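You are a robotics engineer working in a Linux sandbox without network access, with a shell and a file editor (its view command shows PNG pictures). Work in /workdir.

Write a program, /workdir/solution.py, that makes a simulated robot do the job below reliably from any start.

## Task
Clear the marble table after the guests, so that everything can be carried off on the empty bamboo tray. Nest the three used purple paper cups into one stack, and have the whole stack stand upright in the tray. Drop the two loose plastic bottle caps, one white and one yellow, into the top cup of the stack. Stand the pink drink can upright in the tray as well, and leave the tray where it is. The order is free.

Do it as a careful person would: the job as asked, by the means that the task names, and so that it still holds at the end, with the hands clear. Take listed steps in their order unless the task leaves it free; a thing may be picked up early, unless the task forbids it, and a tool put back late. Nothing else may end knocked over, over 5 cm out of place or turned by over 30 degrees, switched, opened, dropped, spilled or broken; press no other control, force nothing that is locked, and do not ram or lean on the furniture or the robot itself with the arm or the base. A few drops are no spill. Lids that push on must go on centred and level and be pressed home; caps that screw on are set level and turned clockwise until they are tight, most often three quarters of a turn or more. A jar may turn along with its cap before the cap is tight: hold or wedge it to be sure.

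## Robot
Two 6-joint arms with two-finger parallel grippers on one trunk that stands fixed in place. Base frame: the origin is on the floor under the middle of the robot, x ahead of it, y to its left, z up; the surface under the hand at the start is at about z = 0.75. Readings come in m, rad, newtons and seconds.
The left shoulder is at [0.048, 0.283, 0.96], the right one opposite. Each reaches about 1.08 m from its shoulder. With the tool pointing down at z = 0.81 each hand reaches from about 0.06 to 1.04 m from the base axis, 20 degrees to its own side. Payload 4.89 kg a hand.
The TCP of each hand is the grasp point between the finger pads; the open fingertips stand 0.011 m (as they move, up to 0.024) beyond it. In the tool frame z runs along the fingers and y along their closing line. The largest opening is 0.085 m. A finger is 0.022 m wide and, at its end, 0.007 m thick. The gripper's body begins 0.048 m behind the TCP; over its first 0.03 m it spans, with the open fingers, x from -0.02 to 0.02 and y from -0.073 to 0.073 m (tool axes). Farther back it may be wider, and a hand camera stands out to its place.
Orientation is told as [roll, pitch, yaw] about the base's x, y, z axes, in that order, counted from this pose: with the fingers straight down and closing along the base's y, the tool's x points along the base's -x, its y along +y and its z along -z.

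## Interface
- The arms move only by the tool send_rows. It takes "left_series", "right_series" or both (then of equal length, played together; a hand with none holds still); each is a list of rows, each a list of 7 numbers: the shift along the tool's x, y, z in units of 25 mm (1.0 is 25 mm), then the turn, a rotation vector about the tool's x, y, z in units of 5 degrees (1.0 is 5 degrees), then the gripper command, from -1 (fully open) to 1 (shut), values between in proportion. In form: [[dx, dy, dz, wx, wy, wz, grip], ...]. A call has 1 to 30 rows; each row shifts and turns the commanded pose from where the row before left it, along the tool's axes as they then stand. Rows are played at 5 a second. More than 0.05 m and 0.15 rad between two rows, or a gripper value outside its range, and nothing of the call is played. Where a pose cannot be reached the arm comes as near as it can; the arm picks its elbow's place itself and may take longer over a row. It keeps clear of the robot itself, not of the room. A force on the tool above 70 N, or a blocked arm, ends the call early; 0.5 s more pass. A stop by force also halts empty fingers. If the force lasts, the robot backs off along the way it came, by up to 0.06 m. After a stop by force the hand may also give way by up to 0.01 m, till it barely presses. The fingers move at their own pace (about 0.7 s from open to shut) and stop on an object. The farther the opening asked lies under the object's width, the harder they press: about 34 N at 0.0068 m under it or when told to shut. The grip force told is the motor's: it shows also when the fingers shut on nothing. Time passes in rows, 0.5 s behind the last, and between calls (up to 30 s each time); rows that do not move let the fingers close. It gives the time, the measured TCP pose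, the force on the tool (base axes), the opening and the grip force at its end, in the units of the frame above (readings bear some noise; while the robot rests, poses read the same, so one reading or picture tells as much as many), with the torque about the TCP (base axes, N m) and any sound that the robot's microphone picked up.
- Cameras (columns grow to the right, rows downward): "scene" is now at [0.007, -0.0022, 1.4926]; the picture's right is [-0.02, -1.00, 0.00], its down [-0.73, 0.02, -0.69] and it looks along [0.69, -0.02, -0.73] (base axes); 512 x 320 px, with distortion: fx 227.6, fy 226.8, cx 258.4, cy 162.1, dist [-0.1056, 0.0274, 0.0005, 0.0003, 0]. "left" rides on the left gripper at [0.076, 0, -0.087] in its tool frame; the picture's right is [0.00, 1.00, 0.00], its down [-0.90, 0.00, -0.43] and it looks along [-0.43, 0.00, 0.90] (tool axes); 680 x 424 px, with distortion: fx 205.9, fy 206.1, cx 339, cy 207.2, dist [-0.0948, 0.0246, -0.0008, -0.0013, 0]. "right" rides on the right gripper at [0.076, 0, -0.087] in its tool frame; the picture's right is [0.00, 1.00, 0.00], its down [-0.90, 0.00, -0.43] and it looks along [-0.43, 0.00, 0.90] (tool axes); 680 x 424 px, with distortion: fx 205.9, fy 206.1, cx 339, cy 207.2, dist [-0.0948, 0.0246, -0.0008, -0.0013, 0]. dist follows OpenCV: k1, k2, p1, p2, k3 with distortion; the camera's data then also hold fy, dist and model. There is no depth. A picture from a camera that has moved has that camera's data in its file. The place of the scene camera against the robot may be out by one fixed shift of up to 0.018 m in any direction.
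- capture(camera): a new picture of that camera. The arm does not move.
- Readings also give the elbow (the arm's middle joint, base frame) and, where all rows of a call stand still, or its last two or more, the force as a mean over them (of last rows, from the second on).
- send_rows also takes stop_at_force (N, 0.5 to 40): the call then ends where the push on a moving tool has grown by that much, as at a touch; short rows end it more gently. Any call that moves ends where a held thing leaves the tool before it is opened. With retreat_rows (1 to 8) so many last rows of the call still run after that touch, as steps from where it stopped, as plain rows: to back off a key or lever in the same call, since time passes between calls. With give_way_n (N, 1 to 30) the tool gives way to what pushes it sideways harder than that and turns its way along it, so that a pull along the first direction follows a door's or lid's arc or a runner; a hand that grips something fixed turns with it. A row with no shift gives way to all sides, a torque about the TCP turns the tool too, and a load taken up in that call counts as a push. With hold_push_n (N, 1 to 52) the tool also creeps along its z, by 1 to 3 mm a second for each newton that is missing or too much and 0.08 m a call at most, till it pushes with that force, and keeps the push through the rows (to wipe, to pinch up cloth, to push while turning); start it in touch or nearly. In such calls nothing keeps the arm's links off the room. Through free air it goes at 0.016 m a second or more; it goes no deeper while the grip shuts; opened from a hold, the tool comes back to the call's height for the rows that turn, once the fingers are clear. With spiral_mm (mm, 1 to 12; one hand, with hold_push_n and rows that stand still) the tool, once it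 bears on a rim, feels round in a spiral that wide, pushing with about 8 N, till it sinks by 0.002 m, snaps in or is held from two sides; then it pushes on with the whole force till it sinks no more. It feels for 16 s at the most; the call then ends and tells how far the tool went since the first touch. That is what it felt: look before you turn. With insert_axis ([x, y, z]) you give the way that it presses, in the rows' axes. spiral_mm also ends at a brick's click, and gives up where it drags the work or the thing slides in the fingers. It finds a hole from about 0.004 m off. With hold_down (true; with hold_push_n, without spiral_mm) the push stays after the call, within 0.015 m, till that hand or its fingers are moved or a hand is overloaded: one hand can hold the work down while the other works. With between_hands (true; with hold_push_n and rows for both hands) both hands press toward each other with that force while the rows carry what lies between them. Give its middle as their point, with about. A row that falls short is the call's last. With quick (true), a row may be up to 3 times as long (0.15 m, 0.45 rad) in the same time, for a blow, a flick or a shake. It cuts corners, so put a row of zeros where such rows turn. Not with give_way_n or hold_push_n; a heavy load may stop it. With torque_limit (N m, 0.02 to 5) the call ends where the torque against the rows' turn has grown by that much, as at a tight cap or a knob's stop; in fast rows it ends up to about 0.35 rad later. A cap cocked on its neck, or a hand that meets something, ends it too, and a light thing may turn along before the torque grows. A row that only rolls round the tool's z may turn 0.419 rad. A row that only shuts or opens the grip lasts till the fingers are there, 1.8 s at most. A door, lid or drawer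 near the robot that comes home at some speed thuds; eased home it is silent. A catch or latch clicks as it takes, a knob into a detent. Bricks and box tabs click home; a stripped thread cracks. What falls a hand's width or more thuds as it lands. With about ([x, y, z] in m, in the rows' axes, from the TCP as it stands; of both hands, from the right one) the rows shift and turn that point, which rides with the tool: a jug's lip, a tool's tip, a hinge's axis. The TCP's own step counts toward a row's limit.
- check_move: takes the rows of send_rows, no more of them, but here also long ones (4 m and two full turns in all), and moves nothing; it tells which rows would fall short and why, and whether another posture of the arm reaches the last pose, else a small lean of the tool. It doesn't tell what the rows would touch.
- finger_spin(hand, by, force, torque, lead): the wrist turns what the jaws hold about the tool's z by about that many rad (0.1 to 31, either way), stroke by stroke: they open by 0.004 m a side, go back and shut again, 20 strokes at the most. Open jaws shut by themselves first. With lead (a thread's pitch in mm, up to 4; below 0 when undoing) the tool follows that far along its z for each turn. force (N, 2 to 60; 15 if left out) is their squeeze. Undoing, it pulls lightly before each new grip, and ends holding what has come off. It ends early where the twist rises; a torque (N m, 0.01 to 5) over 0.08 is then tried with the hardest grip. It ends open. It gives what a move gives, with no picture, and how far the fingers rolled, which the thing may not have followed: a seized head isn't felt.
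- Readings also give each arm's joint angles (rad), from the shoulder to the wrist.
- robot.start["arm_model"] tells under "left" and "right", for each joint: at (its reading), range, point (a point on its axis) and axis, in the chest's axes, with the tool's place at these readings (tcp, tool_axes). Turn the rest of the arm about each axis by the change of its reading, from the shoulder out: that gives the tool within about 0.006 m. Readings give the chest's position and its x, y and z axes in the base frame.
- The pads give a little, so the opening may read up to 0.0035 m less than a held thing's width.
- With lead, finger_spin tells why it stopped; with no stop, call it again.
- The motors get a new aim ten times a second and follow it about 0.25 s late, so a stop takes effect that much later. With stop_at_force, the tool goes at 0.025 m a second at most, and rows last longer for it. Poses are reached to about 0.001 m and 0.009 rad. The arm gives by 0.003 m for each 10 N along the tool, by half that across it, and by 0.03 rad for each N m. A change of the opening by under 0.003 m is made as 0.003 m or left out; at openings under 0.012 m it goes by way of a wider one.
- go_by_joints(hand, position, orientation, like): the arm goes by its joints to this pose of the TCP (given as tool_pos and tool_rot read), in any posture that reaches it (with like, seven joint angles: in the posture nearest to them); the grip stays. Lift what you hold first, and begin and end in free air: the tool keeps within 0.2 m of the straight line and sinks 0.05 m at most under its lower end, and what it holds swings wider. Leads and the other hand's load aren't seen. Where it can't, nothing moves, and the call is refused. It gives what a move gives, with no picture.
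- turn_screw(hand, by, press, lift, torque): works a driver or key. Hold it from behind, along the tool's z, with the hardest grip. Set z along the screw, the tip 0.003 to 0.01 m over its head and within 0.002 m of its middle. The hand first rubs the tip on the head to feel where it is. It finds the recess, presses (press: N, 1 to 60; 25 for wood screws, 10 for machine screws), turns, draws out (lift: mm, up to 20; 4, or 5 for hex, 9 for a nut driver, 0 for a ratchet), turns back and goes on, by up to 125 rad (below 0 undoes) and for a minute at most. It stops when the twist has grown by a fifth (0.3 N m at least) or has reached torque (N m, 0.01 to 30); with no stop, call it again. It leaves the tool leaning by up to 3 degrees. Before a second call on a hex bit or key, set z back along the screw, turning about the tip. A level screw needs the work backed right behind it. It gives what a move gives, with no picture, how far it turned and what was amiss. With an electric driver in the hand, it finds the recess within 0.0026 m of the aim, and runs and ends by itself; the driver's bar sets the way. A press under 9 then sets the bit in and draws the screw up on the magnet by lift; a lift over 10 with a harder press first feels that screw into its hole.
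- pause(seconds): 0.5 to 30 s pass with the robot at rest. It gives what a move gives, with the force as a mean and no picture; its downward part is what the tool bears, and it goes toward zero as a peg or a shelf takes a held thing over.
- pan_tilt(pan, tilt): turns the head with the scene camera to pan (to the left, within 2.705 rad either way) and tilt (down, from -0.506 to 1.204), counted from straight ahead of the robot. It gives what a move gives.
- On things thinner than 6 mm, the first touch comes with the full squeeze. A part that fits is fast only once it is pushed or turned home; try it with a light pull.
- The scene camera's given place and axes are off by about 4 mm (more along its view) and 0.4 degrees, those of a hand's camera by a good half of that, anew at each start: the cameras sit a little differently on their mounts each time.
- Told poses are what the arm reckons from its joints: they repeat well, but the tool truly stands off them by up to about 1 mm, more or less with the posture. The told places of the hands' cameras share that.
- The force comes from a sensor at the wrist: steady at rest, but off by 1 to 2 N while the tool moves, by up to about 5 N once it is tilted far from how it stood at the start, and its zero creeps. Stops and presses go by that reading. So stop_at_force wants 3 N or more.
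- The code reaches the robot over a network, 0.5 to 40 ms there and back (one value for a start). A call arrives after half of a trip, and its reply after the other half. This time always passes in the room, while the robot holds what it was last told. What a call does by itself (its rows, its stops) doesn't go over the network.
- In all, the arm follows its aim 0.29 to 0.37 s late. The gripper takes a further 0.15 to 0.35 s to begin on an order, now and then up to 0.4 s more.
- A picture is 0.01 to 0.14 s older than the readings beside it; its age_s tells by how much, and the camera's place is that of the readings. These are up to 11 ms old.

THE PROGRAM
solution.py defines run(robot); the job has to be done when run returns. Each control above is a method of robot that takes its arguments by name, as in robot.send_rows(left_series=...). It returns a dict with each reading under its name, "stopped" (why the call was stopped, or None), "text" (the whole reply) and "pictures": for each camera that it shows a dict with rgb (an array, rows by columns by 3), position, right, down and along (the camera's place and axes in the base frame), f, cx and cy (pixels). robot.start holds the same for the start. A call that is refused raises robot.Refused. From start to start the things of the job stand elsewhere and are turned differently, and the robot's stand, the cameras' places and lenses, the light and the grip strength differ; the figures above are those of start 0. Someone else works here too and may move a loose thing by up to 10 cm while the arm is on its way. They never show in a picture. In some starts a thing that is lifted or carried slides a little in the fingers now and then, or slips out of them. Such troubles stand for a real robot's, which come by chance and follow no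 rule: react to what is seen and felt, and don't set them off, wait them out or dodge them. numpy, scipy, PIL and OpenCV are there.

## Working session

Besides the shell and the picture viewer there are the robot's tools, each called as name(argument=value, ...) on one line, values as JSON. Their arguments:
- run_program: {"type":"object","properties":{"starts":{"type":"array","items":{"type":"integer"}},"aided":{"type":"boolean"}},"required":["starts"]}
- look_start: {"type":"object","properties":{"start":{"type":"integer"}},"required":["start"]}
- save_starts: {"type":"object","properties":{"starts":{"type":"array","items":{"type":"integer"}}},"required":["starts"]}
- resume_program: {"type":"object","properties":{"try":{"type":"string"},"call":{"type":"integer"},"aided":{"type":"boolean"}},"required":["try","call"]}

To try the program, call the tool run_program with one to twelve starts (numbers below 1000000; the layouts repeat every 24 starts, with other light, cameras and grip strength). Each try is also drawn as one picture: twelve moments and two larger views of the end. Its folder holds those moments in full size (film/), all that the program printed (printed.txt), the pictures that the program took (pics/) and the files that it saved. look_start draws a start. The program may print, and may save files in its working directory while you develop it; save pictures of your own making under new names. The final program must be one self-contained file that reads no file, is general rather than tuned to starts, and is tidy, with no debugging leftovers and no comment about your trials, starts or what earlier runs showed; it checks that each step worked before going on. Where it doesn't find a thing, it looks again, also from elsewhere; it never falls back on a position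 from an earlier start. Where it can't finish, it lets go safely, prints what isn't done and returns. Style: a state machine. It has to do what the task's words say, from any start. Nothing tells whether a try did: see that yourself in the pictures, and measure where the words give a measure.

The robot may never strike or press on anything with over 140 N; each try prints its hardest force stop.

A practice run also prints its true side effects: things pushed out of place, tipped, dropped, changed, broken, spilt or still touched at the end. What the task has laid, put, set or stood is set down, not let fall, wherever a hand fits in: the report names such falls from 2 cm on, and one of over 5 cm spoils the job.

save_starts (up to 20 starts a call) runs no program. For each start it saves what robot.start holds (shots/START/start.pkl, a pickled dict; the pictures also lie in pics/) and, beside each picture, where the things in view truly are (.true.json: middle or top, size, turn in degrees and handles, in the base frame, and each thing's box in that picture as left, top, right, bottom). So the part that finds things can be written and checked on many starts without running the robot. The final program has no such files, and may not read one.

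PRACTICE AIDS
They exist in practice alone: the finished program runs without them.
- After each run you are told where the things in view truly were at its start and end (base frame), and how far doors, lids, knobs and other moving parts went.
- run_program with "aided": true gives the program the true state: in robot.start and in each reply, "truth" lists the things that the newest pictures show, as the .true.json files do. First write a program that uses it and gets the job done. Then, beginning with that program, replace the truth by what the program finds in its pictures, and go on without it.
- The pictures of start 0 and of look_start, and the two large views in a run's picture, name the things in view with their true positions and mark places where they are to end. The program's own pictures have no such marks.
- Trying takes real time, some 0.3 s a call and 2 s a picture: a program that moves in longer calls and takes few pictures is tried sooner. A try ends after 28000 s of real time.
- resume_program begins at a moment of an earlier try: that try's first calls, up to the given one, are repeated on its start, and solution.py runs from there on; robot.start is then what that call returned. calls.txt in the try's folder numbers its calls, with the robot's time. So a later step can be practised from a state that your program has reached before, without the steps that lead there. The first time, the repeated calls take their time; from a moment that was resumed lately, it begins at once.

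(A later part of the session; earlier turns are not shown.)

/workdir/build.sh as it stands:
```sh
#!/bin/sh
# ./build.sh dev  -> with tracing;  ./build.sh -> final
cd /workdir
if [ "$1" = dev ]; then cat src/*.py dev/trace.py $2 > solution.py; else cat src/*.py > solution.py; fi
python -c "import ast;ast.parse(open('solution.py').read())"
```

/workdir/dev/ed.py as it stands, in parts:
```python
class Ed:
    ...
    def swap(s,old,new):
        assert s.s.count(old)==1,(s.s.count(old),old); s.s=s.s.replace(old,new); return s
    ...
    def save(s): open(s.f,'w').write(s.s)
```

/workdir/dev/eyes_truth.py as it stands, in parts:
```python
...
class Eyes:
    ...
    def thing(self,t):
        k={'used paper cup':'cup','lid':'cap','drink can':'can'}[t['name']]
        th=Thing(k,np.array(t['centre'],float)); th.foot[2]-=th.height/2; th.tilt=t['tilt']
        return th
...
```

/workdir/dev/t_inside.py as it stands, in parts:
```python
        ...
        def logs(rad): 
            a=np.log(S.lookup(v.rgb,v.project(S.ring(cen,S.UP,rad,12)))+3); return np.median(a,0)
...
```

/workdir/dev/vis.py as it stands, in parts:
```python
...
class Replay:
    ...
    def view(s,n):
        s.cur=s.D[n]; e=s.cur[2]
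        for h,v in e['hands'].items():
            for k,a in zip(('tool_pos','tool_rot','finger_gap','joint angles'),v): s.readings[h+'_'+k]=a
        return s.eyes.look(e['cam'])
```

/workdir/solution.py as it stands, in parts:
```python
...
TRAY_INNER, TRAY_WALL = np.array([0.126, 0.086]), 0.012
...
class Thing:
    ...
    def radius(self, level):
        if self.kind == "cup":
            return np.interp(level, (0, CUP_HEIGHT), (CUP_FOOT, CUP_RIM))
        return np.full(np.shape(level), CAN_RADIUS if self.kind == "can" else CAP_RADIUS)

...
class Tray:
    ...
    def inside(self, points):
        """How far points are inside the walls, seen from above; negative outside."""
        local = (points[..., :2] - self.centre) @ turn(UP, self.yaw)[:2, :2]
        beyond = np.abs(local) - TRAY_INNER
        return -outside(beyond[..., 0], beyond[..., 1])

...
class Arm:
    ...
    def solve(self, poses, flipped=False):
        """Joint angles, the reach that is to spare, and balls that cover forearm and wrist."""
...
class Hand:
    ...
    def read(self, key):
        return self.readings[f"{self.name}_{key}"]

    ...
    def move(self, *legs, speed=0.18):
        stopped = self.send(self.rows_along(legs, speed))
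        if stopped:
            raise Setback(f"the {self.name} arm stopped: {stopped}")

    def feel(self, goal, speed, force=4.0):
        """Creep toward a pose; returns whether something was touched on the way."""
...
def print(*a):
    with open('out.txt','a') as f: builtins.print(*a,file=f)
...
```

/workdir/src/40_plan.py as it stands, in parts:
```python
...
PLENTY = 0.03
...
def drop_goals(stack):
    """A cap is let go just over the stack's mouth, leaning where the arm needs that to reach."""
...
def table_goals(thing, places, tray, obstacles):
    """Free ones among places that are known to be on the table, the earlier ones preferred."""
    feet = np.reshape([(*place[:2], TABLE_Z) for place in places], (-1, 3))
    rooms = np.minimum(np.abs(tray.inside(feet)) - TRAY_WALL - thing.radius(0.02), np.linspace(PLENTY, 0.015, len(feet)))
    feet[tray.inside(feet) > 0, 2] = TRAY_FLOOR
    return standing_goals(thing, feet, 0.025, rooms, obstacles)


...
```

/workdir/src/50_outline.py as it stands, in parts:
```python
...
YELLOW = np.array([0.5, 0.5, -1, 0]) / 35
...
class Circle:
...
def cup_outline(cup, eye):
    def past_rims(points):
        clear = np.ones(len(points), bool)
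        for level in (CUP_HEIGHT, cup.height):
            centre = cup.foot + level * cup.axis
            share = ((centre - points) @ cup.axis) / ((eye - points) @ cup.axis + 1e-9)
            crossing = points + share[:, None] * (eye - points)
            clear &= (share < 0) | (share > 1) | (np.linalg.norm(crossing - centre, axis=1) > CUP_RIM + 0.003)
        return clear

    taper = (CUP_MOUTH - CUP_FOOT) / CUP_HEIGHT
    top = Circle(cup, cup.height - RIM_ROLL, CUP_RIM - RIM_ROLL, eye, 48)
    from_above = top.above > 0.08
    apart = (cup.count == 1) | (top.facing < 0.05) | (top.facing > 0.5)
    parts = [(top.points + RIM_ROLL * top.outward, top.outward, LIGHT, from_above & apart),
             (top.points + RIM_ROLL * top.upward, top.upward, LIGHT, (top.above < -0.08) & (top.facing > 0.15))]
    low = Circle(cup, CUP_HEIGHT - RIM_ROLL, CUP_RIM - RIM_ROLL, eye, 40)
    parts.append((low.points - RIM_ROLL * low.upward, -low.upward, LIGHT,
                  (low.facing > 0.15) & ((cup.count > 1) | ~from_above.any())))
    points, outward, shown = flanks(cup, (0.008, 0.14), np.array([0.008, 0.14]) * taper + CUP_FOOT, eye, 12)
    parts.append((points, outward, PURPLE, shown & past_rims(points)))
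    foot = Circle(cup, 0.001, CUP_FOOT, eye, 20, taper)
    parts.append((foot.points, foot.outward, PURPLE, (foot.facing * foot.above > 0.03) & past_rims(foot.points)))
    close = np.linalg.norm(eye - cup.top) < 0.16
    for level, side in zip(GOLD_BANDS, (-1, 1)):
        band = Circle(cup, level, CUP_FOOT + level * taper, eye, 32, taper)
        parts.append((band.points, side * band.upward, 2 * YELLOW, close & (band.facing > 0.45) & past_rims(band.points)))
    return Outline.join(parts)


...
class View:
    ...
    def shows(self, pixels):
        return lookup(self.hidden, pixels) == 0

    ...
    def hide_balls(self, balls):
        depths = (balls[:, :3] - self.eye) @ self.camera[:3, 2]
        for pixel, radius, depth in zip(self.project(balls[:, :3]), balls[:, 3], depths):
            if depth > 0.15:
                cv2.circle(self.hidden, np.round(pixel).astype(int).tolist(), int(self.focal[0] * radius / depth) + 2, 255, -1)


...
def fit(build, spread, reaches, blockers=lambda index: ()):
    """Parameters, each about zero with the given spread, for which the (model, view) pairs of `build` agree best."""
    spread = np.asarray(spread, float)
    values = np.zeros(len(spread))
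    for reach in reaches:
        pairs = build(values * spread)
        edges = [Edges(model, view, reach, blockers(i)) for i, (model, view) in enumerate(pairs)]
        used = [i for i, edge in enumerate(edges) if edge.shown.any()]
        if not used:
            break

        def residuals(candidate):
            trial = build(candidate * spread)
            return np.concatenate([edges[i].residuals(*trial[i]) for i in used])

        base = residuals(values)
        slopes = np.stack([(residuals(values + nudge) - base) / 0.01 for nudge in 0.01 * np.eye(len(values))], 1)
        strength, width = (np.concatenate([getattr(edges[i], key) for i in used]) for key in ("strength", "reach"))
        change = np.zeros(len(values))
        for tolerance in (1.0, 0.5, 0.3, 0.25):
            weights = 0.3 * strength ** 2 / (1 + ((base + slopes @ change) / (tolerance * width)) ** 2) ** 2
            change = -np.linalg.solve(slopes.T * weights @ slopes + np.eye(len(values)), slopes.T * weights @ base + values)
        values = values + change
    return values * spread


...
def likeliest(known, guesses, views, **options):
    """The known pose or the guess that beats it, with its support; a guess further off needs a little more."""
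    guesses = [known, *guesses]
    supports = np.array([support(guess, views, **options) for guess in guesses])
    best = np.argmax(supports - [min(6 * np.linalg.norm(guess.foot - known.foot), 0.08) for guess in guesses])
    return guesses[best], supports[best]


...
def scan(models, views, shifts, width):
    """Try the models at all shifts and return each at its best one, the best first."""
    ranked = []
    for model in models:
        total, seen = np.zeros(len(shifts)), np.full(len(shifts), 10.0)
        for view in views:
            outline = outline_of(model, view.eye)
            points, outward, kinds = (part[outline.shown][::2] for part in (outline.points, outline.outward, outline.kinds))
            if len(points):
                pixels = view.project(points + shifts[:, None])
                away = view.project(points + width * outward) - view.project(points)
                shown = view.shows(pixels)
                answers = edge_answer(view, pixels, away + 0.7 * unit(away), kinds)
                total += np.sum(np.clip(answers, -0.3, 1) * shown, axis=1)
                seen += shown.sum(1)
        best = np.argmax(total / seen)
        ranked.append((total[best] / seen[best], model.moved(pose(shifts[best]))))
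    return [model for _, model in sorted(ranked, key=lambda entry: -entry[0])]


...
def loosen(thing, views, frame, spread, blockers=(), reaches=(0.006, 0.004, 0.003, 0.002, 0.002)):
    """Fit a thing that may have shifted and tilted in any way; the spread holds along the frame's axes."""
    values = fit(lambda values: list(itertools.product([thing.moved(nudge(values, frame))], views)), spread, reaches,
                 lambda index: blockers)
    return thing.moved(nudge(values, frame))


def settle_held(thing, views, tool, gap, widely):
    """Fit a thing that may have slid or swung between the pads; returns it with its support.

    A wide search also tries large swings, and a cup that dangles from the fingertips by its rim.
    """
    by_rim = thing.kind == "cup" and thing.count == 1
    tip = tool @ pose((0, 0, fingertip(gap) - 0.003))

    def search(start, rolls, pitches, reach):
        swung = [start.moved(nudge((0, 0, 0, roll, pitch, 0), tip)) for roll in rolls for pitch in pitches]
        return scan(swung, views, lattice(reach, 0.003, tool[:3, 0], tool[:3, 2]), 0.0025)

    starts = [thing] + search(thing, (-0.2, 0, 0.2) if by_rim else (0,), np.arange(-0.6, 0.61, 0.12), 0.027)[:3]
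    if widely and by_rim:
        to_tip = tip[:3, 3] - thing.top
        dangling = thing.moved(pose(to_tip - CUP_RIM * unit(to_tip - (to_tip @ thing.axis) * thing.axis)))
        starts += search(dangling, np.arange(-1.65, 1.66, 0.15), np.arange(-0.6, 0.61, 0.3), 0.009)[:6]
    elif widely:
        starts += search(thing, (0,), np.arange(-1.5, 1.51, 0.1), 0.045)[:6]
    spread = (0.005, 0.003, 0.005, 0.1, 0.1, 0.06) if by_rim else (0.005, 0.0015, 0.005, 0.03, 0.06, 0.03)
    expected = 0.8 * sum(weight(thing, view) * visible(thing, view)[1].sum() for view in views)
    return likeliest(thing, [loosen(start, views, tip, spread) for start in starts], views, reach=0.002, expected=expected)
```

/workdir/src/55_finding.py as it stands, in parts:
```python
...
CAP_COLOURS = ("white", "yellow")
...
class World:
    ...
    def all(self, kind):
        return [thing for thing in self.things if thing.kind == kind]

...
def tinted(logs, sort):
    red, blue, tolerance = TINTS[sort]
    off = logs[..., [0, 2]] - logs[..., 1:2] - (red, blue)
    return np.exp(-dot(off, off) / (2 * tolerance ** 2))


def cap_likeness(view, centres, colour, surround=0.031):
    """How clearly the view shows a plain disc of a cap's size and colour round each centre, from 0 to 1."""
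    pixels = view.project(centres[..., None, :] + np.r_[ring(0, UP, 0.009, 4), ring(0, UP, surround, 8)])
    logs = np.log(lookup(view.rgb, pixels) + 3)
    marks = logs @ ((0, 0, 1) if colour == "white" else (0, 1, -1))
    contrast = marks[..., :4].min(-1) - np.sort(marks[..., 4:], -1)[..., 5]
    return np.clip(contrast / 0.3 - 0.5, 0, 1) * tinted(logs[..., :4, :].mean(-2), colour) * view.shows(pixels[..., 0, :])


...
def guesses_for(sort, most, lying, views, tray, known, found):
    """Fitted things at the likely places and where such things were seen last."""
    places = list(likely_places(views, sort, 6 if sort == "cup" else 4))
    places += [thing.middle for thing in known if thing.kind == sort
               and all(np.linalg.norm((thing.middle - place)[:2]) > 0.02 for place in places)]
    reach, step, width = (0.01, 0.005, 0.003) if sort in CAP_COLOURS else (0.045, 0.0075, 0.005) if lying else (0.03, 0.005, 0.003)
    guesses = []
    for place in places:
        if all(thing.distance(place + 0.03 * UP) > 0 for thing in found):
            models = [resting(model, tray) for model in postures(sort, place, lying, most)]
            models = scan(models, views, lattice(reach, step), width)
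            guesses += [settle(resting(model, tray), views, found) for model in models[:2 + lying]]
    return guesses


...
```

```bash
cd /workdir && cat src/60_job.py
```

```text
# --------------------------------------------------------------------------- the job

INVENTORY = ("cup", "cup", "cup", "can", *CAP_COLOURS)
CAMERA_AT = np.array([0.076, 0.0, -0.087])
CLEAR_SIGHT = unit(np.array([-0.25, 0.0, 1.0]))
MOST_SETBACKS = 14
MOST_MOVES = 20
MOST_ROUTES = 12


def looking_at(target, heading, pitch, distance):
    """The tool pose that has a target in the hand camera's view, well clear of the fingers."""
    axes = tool_axes(heading, pitch)
    return pose(target - axes @ (distance * CLEAR_SIGHT + CAMERA_AT), axes)


def differ(a, b):
    """Whether two poses of a thing are further apart than the cameras may err."""
    shift, tilt = (0.01, 0.12) if a.kind == "can" else (0.005, 0.05)
    return np.linalg.norm(a.foot - b.foot) > shift or np.linalg.norm(a.axis - b.axis) > tilt


@dataclass(eq=False)
class Move:
    """One thing on its way. `goals_for` gives its goals for a grip, in the world as last seen."""
    thing: Thing
    goals_for: object
    hand: Hand
    grip: Grip
    spin: float
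    origin: Thing = None
    frame: np.ndarray = None
    goal: Goal = None
    route: list = None
    routes: int = 0
    returning: bool = False

    @property
    def height(self):
        """How far the thing still is above its goal."""
        return self.frame[2, 3] - self.goal.thing.foot[2]

    @property
    def load(self):
        """The thing where the hand has it."""
        return replace(self.thing, foot=self.frame[:3, 3], axis=self.frame[:3, 2])


class Job:
    """A state machine. Each state is a method that returns the next one."""

    def __init__(self, robot):
        self.robot = robot
        self.readings = dict(robot.start)
        self.hands = [Hand(robot, name, self.readings) for name in HANDS]
        self.eyes = Eyes(robot, self.hands)
        self.random = np.random.default_rng(0)
        self.world = None
        self.move = None
        self.missing = list(INVENTORY)
        self.caps_inside = set()
        self.inland, self.table_places = [], []
        self.setbacks = 0
        self.retries = 0
        self.moves = 0

    def run(self):
        state = self.begin
        while state:
            try:
                state = state()
            except (Setback, self.robot.Refused) as setback:
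                print(f"Setback: {setback}")
                self.setbacks += 1
                self.retries += 1
                state = self.recover if self.setbacks <= MOST_SETBACKS + 3 else self.report

    # ---- going about

    @property
    def obstacles(self):
        return self.world.obstacles if self.world else []

    def luck(self, count):
        """Noise for the choice of a grip, so that what keeps failing is tried in another way."""
        return self.random.normal(0, np.interp(self.retries, (1, 5), (0, 0.012)), count)

    def travel(self, hand, goal, flipped=False):
        if hand.flipped != flipped:
            place = (0.66, -hand.arm.side * 0.32, 1.2)
            stations = {False: pose(place, tool_axes(0, 0.3)), True: pose(place, tool_axes(0, 1.3) @ turn(UP, np.pi))}
            self.travel(hand, stations[hand.flipped], hand.flipped)
            hand.go_by_joints(stations[flipped], flipped)
        if max(separation(hand.aim, goal)) > 0.002:
            hand.move(*free_route(hand, goal, self.obstacles), speed=0.22)

    def visit(self, hand, goal, flipped=False):
        """Take one hand somewhere while the other one waits aside and watches the table."""
        for other in others(self.hands, hand):
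            self.travel(other, pose((0.42, -other.arm.side * 0.52, 1.24), tool_axes(other.arm.side * 1.0, 0.45)))
        self.travel(hand, goal, flipped)

    def overview(self):
        """Bring both hands up high over their own sides, and look with all cameras."""
        for hand in sorted(self.hands, key=lambda hand: -hand.arm.side * hand.aim[1, 3]):
            hand.opening = FULL_GAP
            self.travel(hand, pose((0.52, -hand.arm.side * 0.25, 1.22), tool_axes(hand.arm.side * 0.25, 0.15)))
        return self.eyes.look_round()

    def look_from(self, choices):
        """A view from the first (hand, pose) that has room, or None."""
        for hand, goal in choices:
            if margin(hand.arm, goal, False, FULL_GAP, self.obstacles) > 0.01:
                self.visit(hand, goal)
                return self.eyes.look(hand.name)
        return None

    def look_at(self, target, distance, pitches):
        hands = sorted(self.hands, key=lambda hand: np.linalg.norm(hand.aim[:3, 3] - target))
        return self.look_from((hand, looking_at(target, hand.arm.bearing(target), pitch, distance))
                              for pitch in pitches for hand in hands)

    # ---- seeing

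    def take_stock(self, views, slack=0.004):
        tray = find_tray(views, self.world, slack)
        if tray is None:
            self.missing = ["tray"]
            return
        things, missing = find_things(views, tray, INVENTORY, self.world.things if self.world else [], slack)
        self.world = World(things, tray)
        self.caps_inside &= set(missing)
        self.missing = [sort for sort in missing if sort not in self.caps_inside]

    def search(self, views, slack=0.004):
        """Take stock, and add views from elsewhere while something is missing."""
        self.take_stock(views, slack)
        for place in ((0.95, 0.1), (0.5, -0.25), (0.5, 0.3), (0.75, -0.2), (0.75, 0.35)):
            if not self.missing:
                break
            view = self.look_at(np.r_[place, TABLE_Z], 0.5, (0.0, 0.3))
            if view:
                views.append(view)
                self.take_stock(views, slack)

    def look_inside(self, stack, colours):
        for distance in (0.2, 0.25):
            for hand in sorted(self.hands, key=lambda hand: np.linalg.norm(hand.aim[:3, 3] - stack.top)):
                axes = [tool_axes(hand.arm.bearing(stack.top), pitch) for pitch in (0.0, 0.2)]
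                view = self.look_from((hand, pose(stack.top + distance * UP - tool @ CAMERA_AT, tool)) for tool in axes)
                if view:
                    self.caps_inside |= {top_cap(view, track(stack, [view], [], 0.012) or stack)} & set(colours)
                    self.missing = [sort for sort in self.missing if sort not in self.caps_inside]
                    return

    # ---- states

    def begin(self):
        """Find everything, and calibrate the cameras on it with the hands turned both ways."""
        self.readings.update(self.robot.pan_tilt(pan=0.05, tilt=0.8))
        *views, scene = self.overview()
        self.search(views, slack=0.008)
        if not self.world or not self.world.things:
            return self.report
        centre = np.mean([thing.foot for thing in self.world.things], axis=0)
        for hand, heading in itertools.product(self.hands, (-1.0, 1.0)):
            target = centre + (0.05, -hand.arm.side * 0.08, 0)
            views.append(self.look_from((hand, looking_at(target, heading, 0.0, far)) for far in (0.45, 0.55)))
        views = [view for view in views if view]
        self.take_stock(views, slack=0.008)
        self.eyes.calibrate(views + [scene], self.world)
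        places = [thing.middle for thing in self.world.things]
        self.inland = [(place + centre) / 2 for place in places]
        self.table_places = self.inland + places
        return self.survey

    def survey(self):
        self.move = None
        self.search(self.overview())
        unseen = [sort for sort in self.missing if sort in CAP_COLOURS]
        if unseen and self.stack:
            self.look_inside(self.stack, unseen)
        return self.choose

    @property
    def stack(self):
        """The standing nest that takes the other cups; at first that is the cup in the middle."""
        cups = self.world.all("cup")
        return max((cup for cup in cups if cup.upright), default=None,
                   key=lambda cup: cup.count - abs(cup.foot[1] - np.median([other.foot[1] for other in cups])))

    def in_tray(self, thing):
        return thing.upright and self.world.tray.inside(thing.foot) > thing.radius(0) - 0.004

    def to_table(self, thing, places):
        return thing, lambda grip: table_goals(thing, places, self.world.tray, self.obstacles)

    def to_tray(self, thing):
        def goals_for(grip):
            goals = tray_goals(thing, self.world.tray, self.obstacles)
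            waiting = [cup for cup in self.world.all("cup") if not self.in_tray(cup)]
            if thing.kind == "can" and waiting:
                return leave_room(goals, self.hands, (self.stack or waiting[0]).middle, self.world.tray)
            return goals
        return thing, goals_for

    def errands(self):
        """What is still to be moved and its goals, the most pressing first. The caps wait for the last cup."""
        world, stack = self.world, self.stack
        loose = sorted(others(world.all("cup"), stack), key=lambda cup: -cup.foot[1])
        errands = [self.to_table(cup, [cup.middle] + self.table_places) for cup in loose if not cup.upright]
        errands += [(cup, lambda grip: nest_goals(stack, grip)) for cup in loose
                    if cup.upright and cup.count == 1 and not self.caps_inside]
        errands += [self.to_tray(can) for can in world.all("can") if not self.in_tray(can)]
        if stack and not loose:
            errands += [(cap, lambda grip: drop_goals(stack)) for cap in sorted(world.all("cap"), key=lambda cap: cap.colour)]
            errands += [self.to_tray(stack)] * (stack.count > 1 and not self.in_tray(stack))
        return errands

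    def room_makers(self, thing):
        """Errands that may open a way for a thing that has none: to shift it, or else what is near it or its goal."""
        def near(place):
            return np.linalg.norm((place - thing.middle)[:2]) < 0.16

        places = [place for place in self.table_places if not near(place)]
        errands = [self.to_table(thing, places)]
        if thing.lying:
            errands.append((thing, lambda grip: lying_goals(thing, self.inland, self.world.tray, self.obstacles)))
        for other in others(self.world.things, thing):
            if thing is self.stack and self.in_tray(other):
                errands.insert(self.moves % 2, self.to_tray(other))
            elif other.upright and near(other.middle):
                errands.append(self.to_table(other, places))
        return errands

    def choose(self):
        if self.setbacks > MOST_SETBACKS or self.moves >= MOST_MOVES or "tray" in self.missing:
            return self.finish
        errands = self.errands()
        for thing, goals_for in errands + [errand for thing, _ in errands for errand in self.room_makers(thing)]:
            pick = plan_pick(self.hands, thing, goals_for, self.obstacles, self.luck)
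            if pick:
                self.move = Move(thing, goals_for, *pick)
                self.moves += 1
                return self.approach
        return self.finish

    def approach(self):
        """Come up to the thing in two steps, looking again before each."""
        move, hand = self.move, self.move.hand
        hand.opening = move.grip.opening
        self.visit(hand, shifted(frames(move.thing, move.spin) @ move.grip.clear, 0.08 * UP), move.grip.flipped)
        for place, speed in ((move.grip.clear, 0.12), (move.grip.hold, 0.06)):
            seen = track(move.thing, [self.eyes.look(hand.name)], others(self.world.things, move.thing), 0.03)
            if seen is None or np.linalg.norm(seen.middle - move.thing.middle) > 0.015:
                raise Setback(f"the {move.thing.kind} is not where it was")
            move.thing.foot, move.thing.axis = seen.foot, seen.axis
            move.frame = frames(move.thing, move.spin)
            hand.move(move.frame @ place, speed=speed)
        return self.grasp

    def grasp(self):
        move, hand = self.move, self.move.hand
        hand.set_gap(max(move.grip.width - 0.012, 0))
        give = 0.012 if move.thing.kind == "cup" else 0.005
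        if not (hand.holding and -give < hand.gap - move.grip.width < 0.005):
            raise Setback(f"the fingers did not close on the {move.thing.kind}")
        move.origin = replace(move.thing)
        self.bring(shifted(move.frame, 0.025 * UP), speed=0.06)
        return self.check_hold

    def bring(self, leg, speed, feeling=False):
        """Carry the thing through some frames, or feel the way to one; returns whether it touched."""
        move, hand = self.move, self.move.hand
        try:
            touched = hand.feel(leg @ move.grip.hold, speed) if feeling else hand.move(leg @ move.grip.hold, speed=speed)
        finally:
            move.frame = hand.aim @ np.linalg.inv(move.grip.hold)
        if not hand.holding:
            raise Setback(f"the {move.thing.kind} slipped out of the fingers")
        return touched

    def measure_hold(self):
        """Look how the thing sits in the fingers; returns whether that has changed."""
        move, hand = self.move, self.move.hand
        if move.thing.kind == "cap":
            return False
        load, views = move.load, [self.eyes.look(hand.name)]
        seen, certainty = settle_held(load, views, hand.pose, hand.gap, widely=False)
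        if certainty < 0.62 or differ(seen, load):
            seen, certainty = settle_held(load, views + [self.eyes.look("scene")], hand.pose, hand.gap, widely=True)
        if certainty < 0.38:
            raise Setback(f"it cannot be seen how the {move.thing.kind} sits in the fingers")
        if not differ(seen, load):
            return False
        move.frame = pose(seen.foot, shortest_turn(load.axis, seen.axis) @ move.frame[:3, :3])
        move.grip = replace(move.grip, hold=np.linalg.inv(move.frame) @ hand.aim)
        return True

    def check_hold(self):
        move = self.move
        if self.measure_hold():
            move.route = None
            least_bite = 0.018 if move.frame[2, 3] < TABLE_Z + 0.1 else 0.008
            if move.thing.kind == "cup" and move.grip.bite < least_bite and not move.returning:
                raise Setback("the cup has slid toward the fingertips")
        if move.route is None:
            return self.lay_route
        return self.check_goal if len(move.route) <= 1 else self.carry

    def lay_route(self):
        move = self.move
        found = plan_release(move.hand.arm, move.grip, move.load, move.frame, move.goals_for(move.grip),
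                             others(self.obstacles, move.thing))
        move.routes += 1
        if not found or move.routes > MOST_ROUTES:
            raise Setback(f"there is no way to set the {move.thing.kind} down")
        move.goal, legs = found[1]
        move.route = [part for leg in legs for part in np.array_split(leg, 1 + len(leg) // 11)]
        return self.carry if move.route else self.check_goal

    def carry(self):
        self.bring(self.move.route.pop(0), speed=0.12)
        return self.check_hold

    def check_goal(self):
        """See that what the thing goes into, and what stands near it, are still in their places."""
        move, world = self.move, self.world
        views = self.eyes.look_round()
        standing = others(world.things, move.thing)
        near = [thing for thing in standing if np.linalg.norm((thing.middle - move.goal.thing.foot)[:2]) < 0.2]
        if world.tray.inside(move.goal.thing.foot) > 0:
            near.append(world.tray)
        changed = False
        for model in near:
            seen = track(model, views, others(standing, model) + [move.load], 0.11)
            if seen is None and model is move.goal.into:
                raise Setback("the cup to be filled is not where it was")
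            if seen and np.linalg.norm(seen.middle - model.middle) > 0.005:
                vars(model).update(vars(seen))
                changed = True
        return self.lay_route if changed else self.carry if move.route else self.lower

    def lower(self):
        """Feel the way down to the goal. What stops early is lifted and looked at again."""
        move, into = self.move, self.move.goal.into
        if move.thing.kind == "cap":
            self.bring(shifted(move.frame, -move.height * UP), speed=0.08)
            return self.let_go
        beyond, speed = (0, 0.025) if into else (0.025 if move.thing.kind == "can" else 0.003, 0.012)
        touched = self.bring(shifted(move.frame, -(move.height + beyond) * UP), speed, feeling=True)
        changed = not into and self.measure_hold()
        near = move.height < (0.03 if into else 0.012 if touched else 0.006)
        if near and move.load.axis @ move.goal.thing.axis > 0.98:
            return self.let_go
        self.bring(shifted(move.frame, (move.goal.hover - move.height) * UP), speed=0.06)
        if not (changed or self.measure_hold()):
            raise Setback(f"the {move.thing.kind} met something on its way down")
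        return self.lay_route

    def let_go(self):
        move, hand = self.move, self.move.hand
        hand.set_gap(move.grip.opening)
        self.retries *= move.returning
        if move.goal.into:
            self.world.things.remove(move.thing)
            move.goal.into.extra += NEST_PITCH * (move.thing.kind == "cup")
        else:
            vars(move.thing).update(vars(move.goal.thing))
        hand.move(hand.aim @ pose(move.grip.back), speed=0.1)
        if move.goal.into and move.thing.kind == "cap":
            self.look_inside(move.goal.into, [move.thing.colour])
        return self.survey

    def recover(self):
        """Put back what is still held, or free the fingers, then look at everything again."""
        move = self.move
        if not self.world:
            return self.begin
        if not move or move.frame is None:
            return self.survey
        hand = move.hand
        if move.origin and hand.holding:
            if not move.returning:
                places = [move.origin.foot if move.origin.upright else move.origin.middle] + self.table_places
                move.goals_for = self.to_table(move.thing, places)[1]
                move.returning, move.route, move.routes = True, None, 0
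                return self.check_hold
            hand.feel(shifted(hand.aim, (TABLE_Z - 0.003 - move.load.balls()[:, 2].min()) * UP), speed=0.025)
        self.move = None
        hand.set_gap(move.grip.opening)
        if np.linalg.norm(hand.aim[:3, 3] - (move.frame @ move.grip.clear)[:3, 3]) > 0.005:
            hand.move(hand.aim @ pose(move.grip.back), speed=0.08)
        return self.survey

    def finish(self):
        self.overview()
        return self.report

    def report(self):
        undone = [f"not found: {sort}" for sort in self.missing]
        if self.world:
            cups = self.world.all("cup")
            undone += ["the cups are not in one stack"] * (len(cups) > 1)
            undone += [f"the {cap.colour} cap is not in the top cup" for cap in self.world.all("cap")]
            undone += [f"a {thing.kind} does not stand in the tray" for thing in cups + self.world.all("can")
                       if not self.in_tray(thing)]
        print("Not done: " + "; ".join(undone) if undone else "Done.")


def run(robot):
    Job(robot).run()
```

```bash
cd /workdir && ./build.sh && awk 'length > 120 {print FILENAME": "FNR": "length}' src/*.py; nproc; cat dev/trace.py; (timeout 560 python dev/ksim.py plain,move,cup,can,stack3 1 2>&1 | tail -20)
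```

```text
src/40_plan.py: 322: 121
src/50_outline.py: 86: 122
src/50_outline.py: 182: 127
src/50_outline.py: 256: 124
src/50_outline.py: 294: 124
src/50_outline.py: 358: 123
src/55_finding.py: 39: 122
src/55_finding.py: 98: 131
src/60_job.py: 218: 126
src/60_job.py: 278: 121
2


# ---- dev tracing
import json, builtins, time, traceback
_LOG=[]
def print(*a):
    with open('out.txt','a') as f: builtins.print(*a,file=f)
def _r(v,n=3): return np.round(v,n).tolist()
def _d(t): return None if t is None else ('tray',_r(t.centre),round(float(np.degrees(t.yaw)))) if isinstance(t,Tray) else (t.sort+('x%d'%t.count if t.count>1 else ''),_r(t.middle-t.extra/2*t.axis),round(float(np.degrees(np.arccos(min(t.axis[2],1))))))
_STATE=['']
class _Robot:
    def __init__(s,r): s.r=r; s.start=r.start; print('keys','arm_model' in r.start); s.Refused=r.Refused; s.rd=dict(r.start); s.truth=[]; s.n=0
    def __getattr__(s,name):
        def call(**k):
            s.n+=1
            out=getattr(s.r,name)(**k)
            if name=='capture':
                c=k['camera']; rd=s.rd; s.truth=out.get('truth',[])
                _LOG.append(dict(cam=c,tag=_STATE[0],truth=s.truth,t=rd['t'],n=s.n,pos=[float(x) for x in out['pictures'][c]['position']],gap=rd.get(c+'_finger_gap'),tp=rd.get(c+'_tool_pos'),tr=rd.get(c+'_tool_rot'),
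                    hands={h:[rd[h+'_tool_pos'],rd[h+'_tool_rot'],rd[h+'_finger_gap'],rd[h+'_joint angles']] for h in HANDS}))
                json.dump(_LOG,open('log.json','w'),default=lambda a:a.tolist())
            else:
                s.rd.update(out)
                ser=k.get('left_series') or k.get('right_series'); h='left' if k.get('left_series') else 'right'
                if ser and len(ser)==1 and not any(ser[0][:6]): print('    grip',s.n,h,'asked %.4f gap %.4f force %.1f'%((1-ser[0][6])/2*0.085,out[h+'_finger_gap'],out[h+'_grasp_force']))
                if 'stop_at_force' in k: print('    feel',s.n,bool(out.get('stopped')),_r(out[h+'_ft_force'],1))
                if out.get('stopped') and 'as was asked' not in out['stopped']: print('    STOP',s.n,name,out['stopped'][:110])
            return out
        return call
def _err(robot,t):
    names={'cup':'used paper cup','cap':'lid','can':'drink can'}
    if t is None or isinstance(t,Tray): return ''
    c=[x for x in robot.truth if x['name']==names[t.kind] and 'centre' in x]
    if not c: return ''
    mid=t.middle-t.extra/2*t.axis; b=min(c,key=lambda x:np.linalg.norm(x['centre']-mid))
    return 'err%s/%s'%(_r((mid-b['centre'])*1000,0),b['tilt'])
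def _wrap(name):
    f=getattr(Job,name)
    def g(self):
        _STATE[0]=name; t0=time.process_time()
        nxt=f(self); m=self.move; info=''
        if name in('begin','survey') and self.world: info=' '.join(str(_d(t))+_err(self.robot,t) for t in self.obstacles)+' missing %s in %s'%(self.missing,self.caps_inside)
        if name=='begin': info+=' mounts %s'%{k:_r(v*1000,1) for k,v in self.eyes.mounts.items()}
        if name=='choose' and m: info='%s %s spin %d flipped %s cost %.3f'%(_d(m.thing),m.hand.name,np.degrees(m.spin),m.grip.flipped,m.grip.cost)
        if name=='approach': info='%s %s'%(_d(m.thing),_err(self.robot,m.thing))
        if name in('grasp','check_hold','lower'): info='%s gap %.4f bite %.3f %s'%(_d(m.load),m.hand.gap,m.grip.bite,_err(self.robot,m.load))+(' CHANGED' if name=='check_hold' and m.route is None and m.goal else '')
        if name=='lay_route': info='goal %s room %.3f legs %d'%(_d(m.goal.thing),m.goal.room,len(m.route))
        if name=='check_goal': info='%s -> %s'%(_d(m.goal.into or self.world.tray),nxt.__name__)
        if name=='let_go': info='in %s'%self.caps_inside
        if name!='carry': print('%6.1f #%d %s (%.1fs) %s'%(self.readings['t'],self.robot.n,name,time.process_time()-t0,info))
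        return nxt
    g.__name__=name
    setattr(Job,name,g)
for _n in 'begin survey choose approach grasp check_hold lay_route carry check_goal lower let_go recover finish'.split(): _wrap(_n)
_sh=settle_held
def settle_held(thing,views,tool,gap,widely):
    r=_sh(thing,views,tool,gap,widely)
    if r[1]<0.62 or len(views)>1: print('      held',len(views),widely,'%.2f'%r[1],_d(r[0]))
    return r
def run(robot):
    try: Job(_Robot(robot)).run()
    except Exception: print('CRASH',traceback.format_exc()); builtins.print('CRASH'); raise
    builtins.print([l.strip() for l in open('out.txt') if l.startswith(('Setback','Done','Not done'))])
120 done 120 cpu 4.4
```

```bash
cd /workdir && cat dev/ed.py && python - <<'EOF'
import sys
sys.path.insert(0,'dev')
from ed import Ed
e=Ed('src/40_plan.py')
e.swap('''    rooms = np.minimum(np.abs(tray.inside(feet)) - TRAY_WALL - thing.radius(0.02), np.linspace(PLENTY, 0.015, len(feet)))
''','''    to_wall = np.abs(tray.inside(feet)) - TRAY_WALL - thing.radius(0.02)
    rooms = np.minimum(to_wall, np.linspace(PLENTY, 0.015, len(feet)))
''')
e.save()
e=Ed('src/50_outline.py')
e.swap('''        parts.append((band.points, side * band.upward, 2 * YELLOW, close & (band.facing > 0.45) & past_rims(band.points)))
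''','''        shown = close & (band.facing > 0.45) & past_rims(band.points)
        parts.append((band.points, side * band.upward, 2 * YELLOW, shown))
''')
e.swap('''                cv2.circle(self.hidden, np.round(pixel).astype(int).tolist(), int(self.focal[0] * radius / depth) + 2, 255, -1)
''','''                size = int(self.focal[0] * radius / depth) + 2
                cv2.circle(self.hidden, np.round(pixel).astype(int).tolist(), size, 255, -1)
''')
e.swap('''            change = -np.linalg.solve(slopes.T * weights @ slopes + np.eye(len(values)), slopes.T * weights @ base + values)
''','''            weighted = slopes.T * weights
            change = -np.linalg.solve(weighted @ slopes + np.eye(len(values)), weighted @ base + values)
''')
e.swap('''            points, outward, kinds = (part[outline.shown][::2] for part in (outline.points, outline.outward, outline.kinds))
''','''            used = np.flatnonzero(outline.shown)[::2]
            points, outward, kinds = outline.points[used], outline.outward[used], outline.kinds[used]
''')
e.swap('''    return likeliest(thing, [loosen(start, views, tip, spread) for start in starts], views, reach=0.002, expected=expected)
''','''    guesses = [loosen(start, views, tip, spread) for start in starts]
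    return likeliest(thing, guesses, views, reach=0.002, expected=expected)
''')
e.save()
e=Ed('src/55_finding.py')
e.swap('''    return np.clip(contrast / 0.3 - 0.5, 0, 1) * tinted(logs[..., :4, :].mean(-2), colour) * view.shows(pixels[..., 0, :])
''','''    tint = tinted(logs[..., :4, :].mean(-2), colour)
    return np.clip(contrast / 0.3 - 0.5, 0, 1) * tint * view.shows(pixels[..., 0, :])
''')
e.swap('''    reach, step, width = (0.01, 0.005, 0.003) if sort in CAP_COLOURS else (0.045, 0.0075, 0.005) if lying else (0.03, 0.005, 0.003)
''','''    reach, step, width = (0.045, 0.0075, 0.005) if lying else (0.01 if sort in CAP_COLOURS else 0.03, 0.005, 0.003)
''')
e.save()
e=Ed('src/60_job.py')
e.swap('''            errands += [(cap, lambda grip: drop_goals(stack)) for cap in sorted(world.all("cap"), key=lambda cap: cap.colour)]
''','''            caps = sorted(world.all("cap"), key=lambda cap: cap.colour)
            errands += [(cap, lambda grip: drop_goals(stack)) for cap in caps]
''')
e.swap('''        try:
            touched = hand.feel(leg @ move.grip.hold, speed) if feeling else hand.move(leg @ move.grip.hold, speed=speed)
''','''        try:
            touched = (hand.feel if feeling else hand.move)(leg @ move.grip.hold, speed=speed)
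''')
e.save()
EOF
./build.sh && awk 'length > 120 {print FILENAME": "FNR": "length}' src/*.py; head -20 solution.py; python - <<'EOF'
import ast,re,collections
src=open('/workdir/solution.py').read()
t=ast.parse(src)
names=collections.Counter(re.findall(r'[A-Za-z_]\w*',src))
for n in ast.walk(t):
    if isinstance(n,(ast.FunctionDef,ast.ClassDef)) and names[n.name]<2: print('unused def',n.name)
    if isinstance(n,ast.Name) and isinstance(n.ctx,ast.Store) and names[n.id]<2: print('unused name',n.id)
    if isinstance(n,ast.Attribute) and isinstance(n.ctx,ast.Store) and names[n.attr]<2: print('unused attr',n.attr)
# unused locals
for f in ast.walk(t):
    if isinstance(f,ast.FunctionDef):
        st={n.id for n in ast.walk(f) if isinstance(n,ast.Name) and isinstance(n.ctx,ast.Store)}|{a.arg for a in f.args.args}
        ld={n.id for n in ast.walk(f) if isinstance(n,ast.Name) and isinstance(n.ctx,ast.Load)}
        if st-ld-{'_','self'}: print(f.name,st-ld)
EOF
```

```text
class Ed:
    def __init__(s,f): s.f='/workdir/'+f; s.s=open(s.f).read()
    def swap(s,old,new):
        assert s.s.count(old)==1,(s.s.count(old),old); s.s=s.s.replace(old,new); return s
    def between(s,a,b,new):
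        i=s.s.index(a); j=s.s.index(b,i+1) if b else len(s.s); s.s=s.s[:i]+new+s.s[j:]; return s
    def save(s): open(s.f,'w').write(s.s)
import itertools
from dataclasses import dataclass, field, replace

import cv2
import numpy as np
from scipy.spatial.transform import Rotation

HANDS = ("left", "right")
UP = np.array([0.0, 0.0, 1.0])
TOOL_DOWN = np.diag([-1.0, 1.0, -1.0])
FULL_GAP = 0.085

# Sizes of the things, in metres.
TABLE_Z = 0.75
CUP_HEIGHT, CUP_FOOT, CUP_MOUTH, CUP_RIM = 0.155, 0.0295, 0.044, 0.0465
NEST_PITCH = 0.0155
CAN_HEIGHT, CAN_RADIUS = 0.115, 0.033
CAP_HEIGHT, CAP_RADIUS = 0.015, 0.0205
TRAY_INNER, TRAY_WALL = np.array([0.126, 0.086]), 0.012
TRAY_FLOOR, TRAY_TOP = TABLE_Z + 0.006, TABLE_Z + 0.027
unused def __post_init__
goals_for {'grip'}
```

```bash
cd /workdir && python - <<'EOF'
p='src/10_geometry.py'
s=open(p).read()
doc='''"""Clear the table: nest three paper cups, drop two caps into them, and stand the stack and the can in the tray.

The things are found by fitting their outlines to the pictures of all three cameras. A state machine (`Job`)
takes stock, chooses the next errand, and then picks, carries and sets down one thing, looking after each step
whether it worked. After a setback it puts down what it holds and takes stock again.
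"""
'''
if not s.startswith('"""'):
    open(p,'w').write(doc+s)
EOF
./build.sh && head -8 solution.py && cp solution.py /workdir/dev/final_v1.py
```

```text
"""Clear the table: nest three paper cups, drop two caps into them, and stand the stack and the can in the tray.

The things are found by fitting their outlines to the pictures of all three cameras. A state machine (`Job`)
takes stock, chooses the next errand, and then picks, carries and sets down one thing, looking after each step
whether it worked. After a setback it puts down what it holds and takes stock again.
"""
import itertools
from dataclasses import dataclass, field, replace
```

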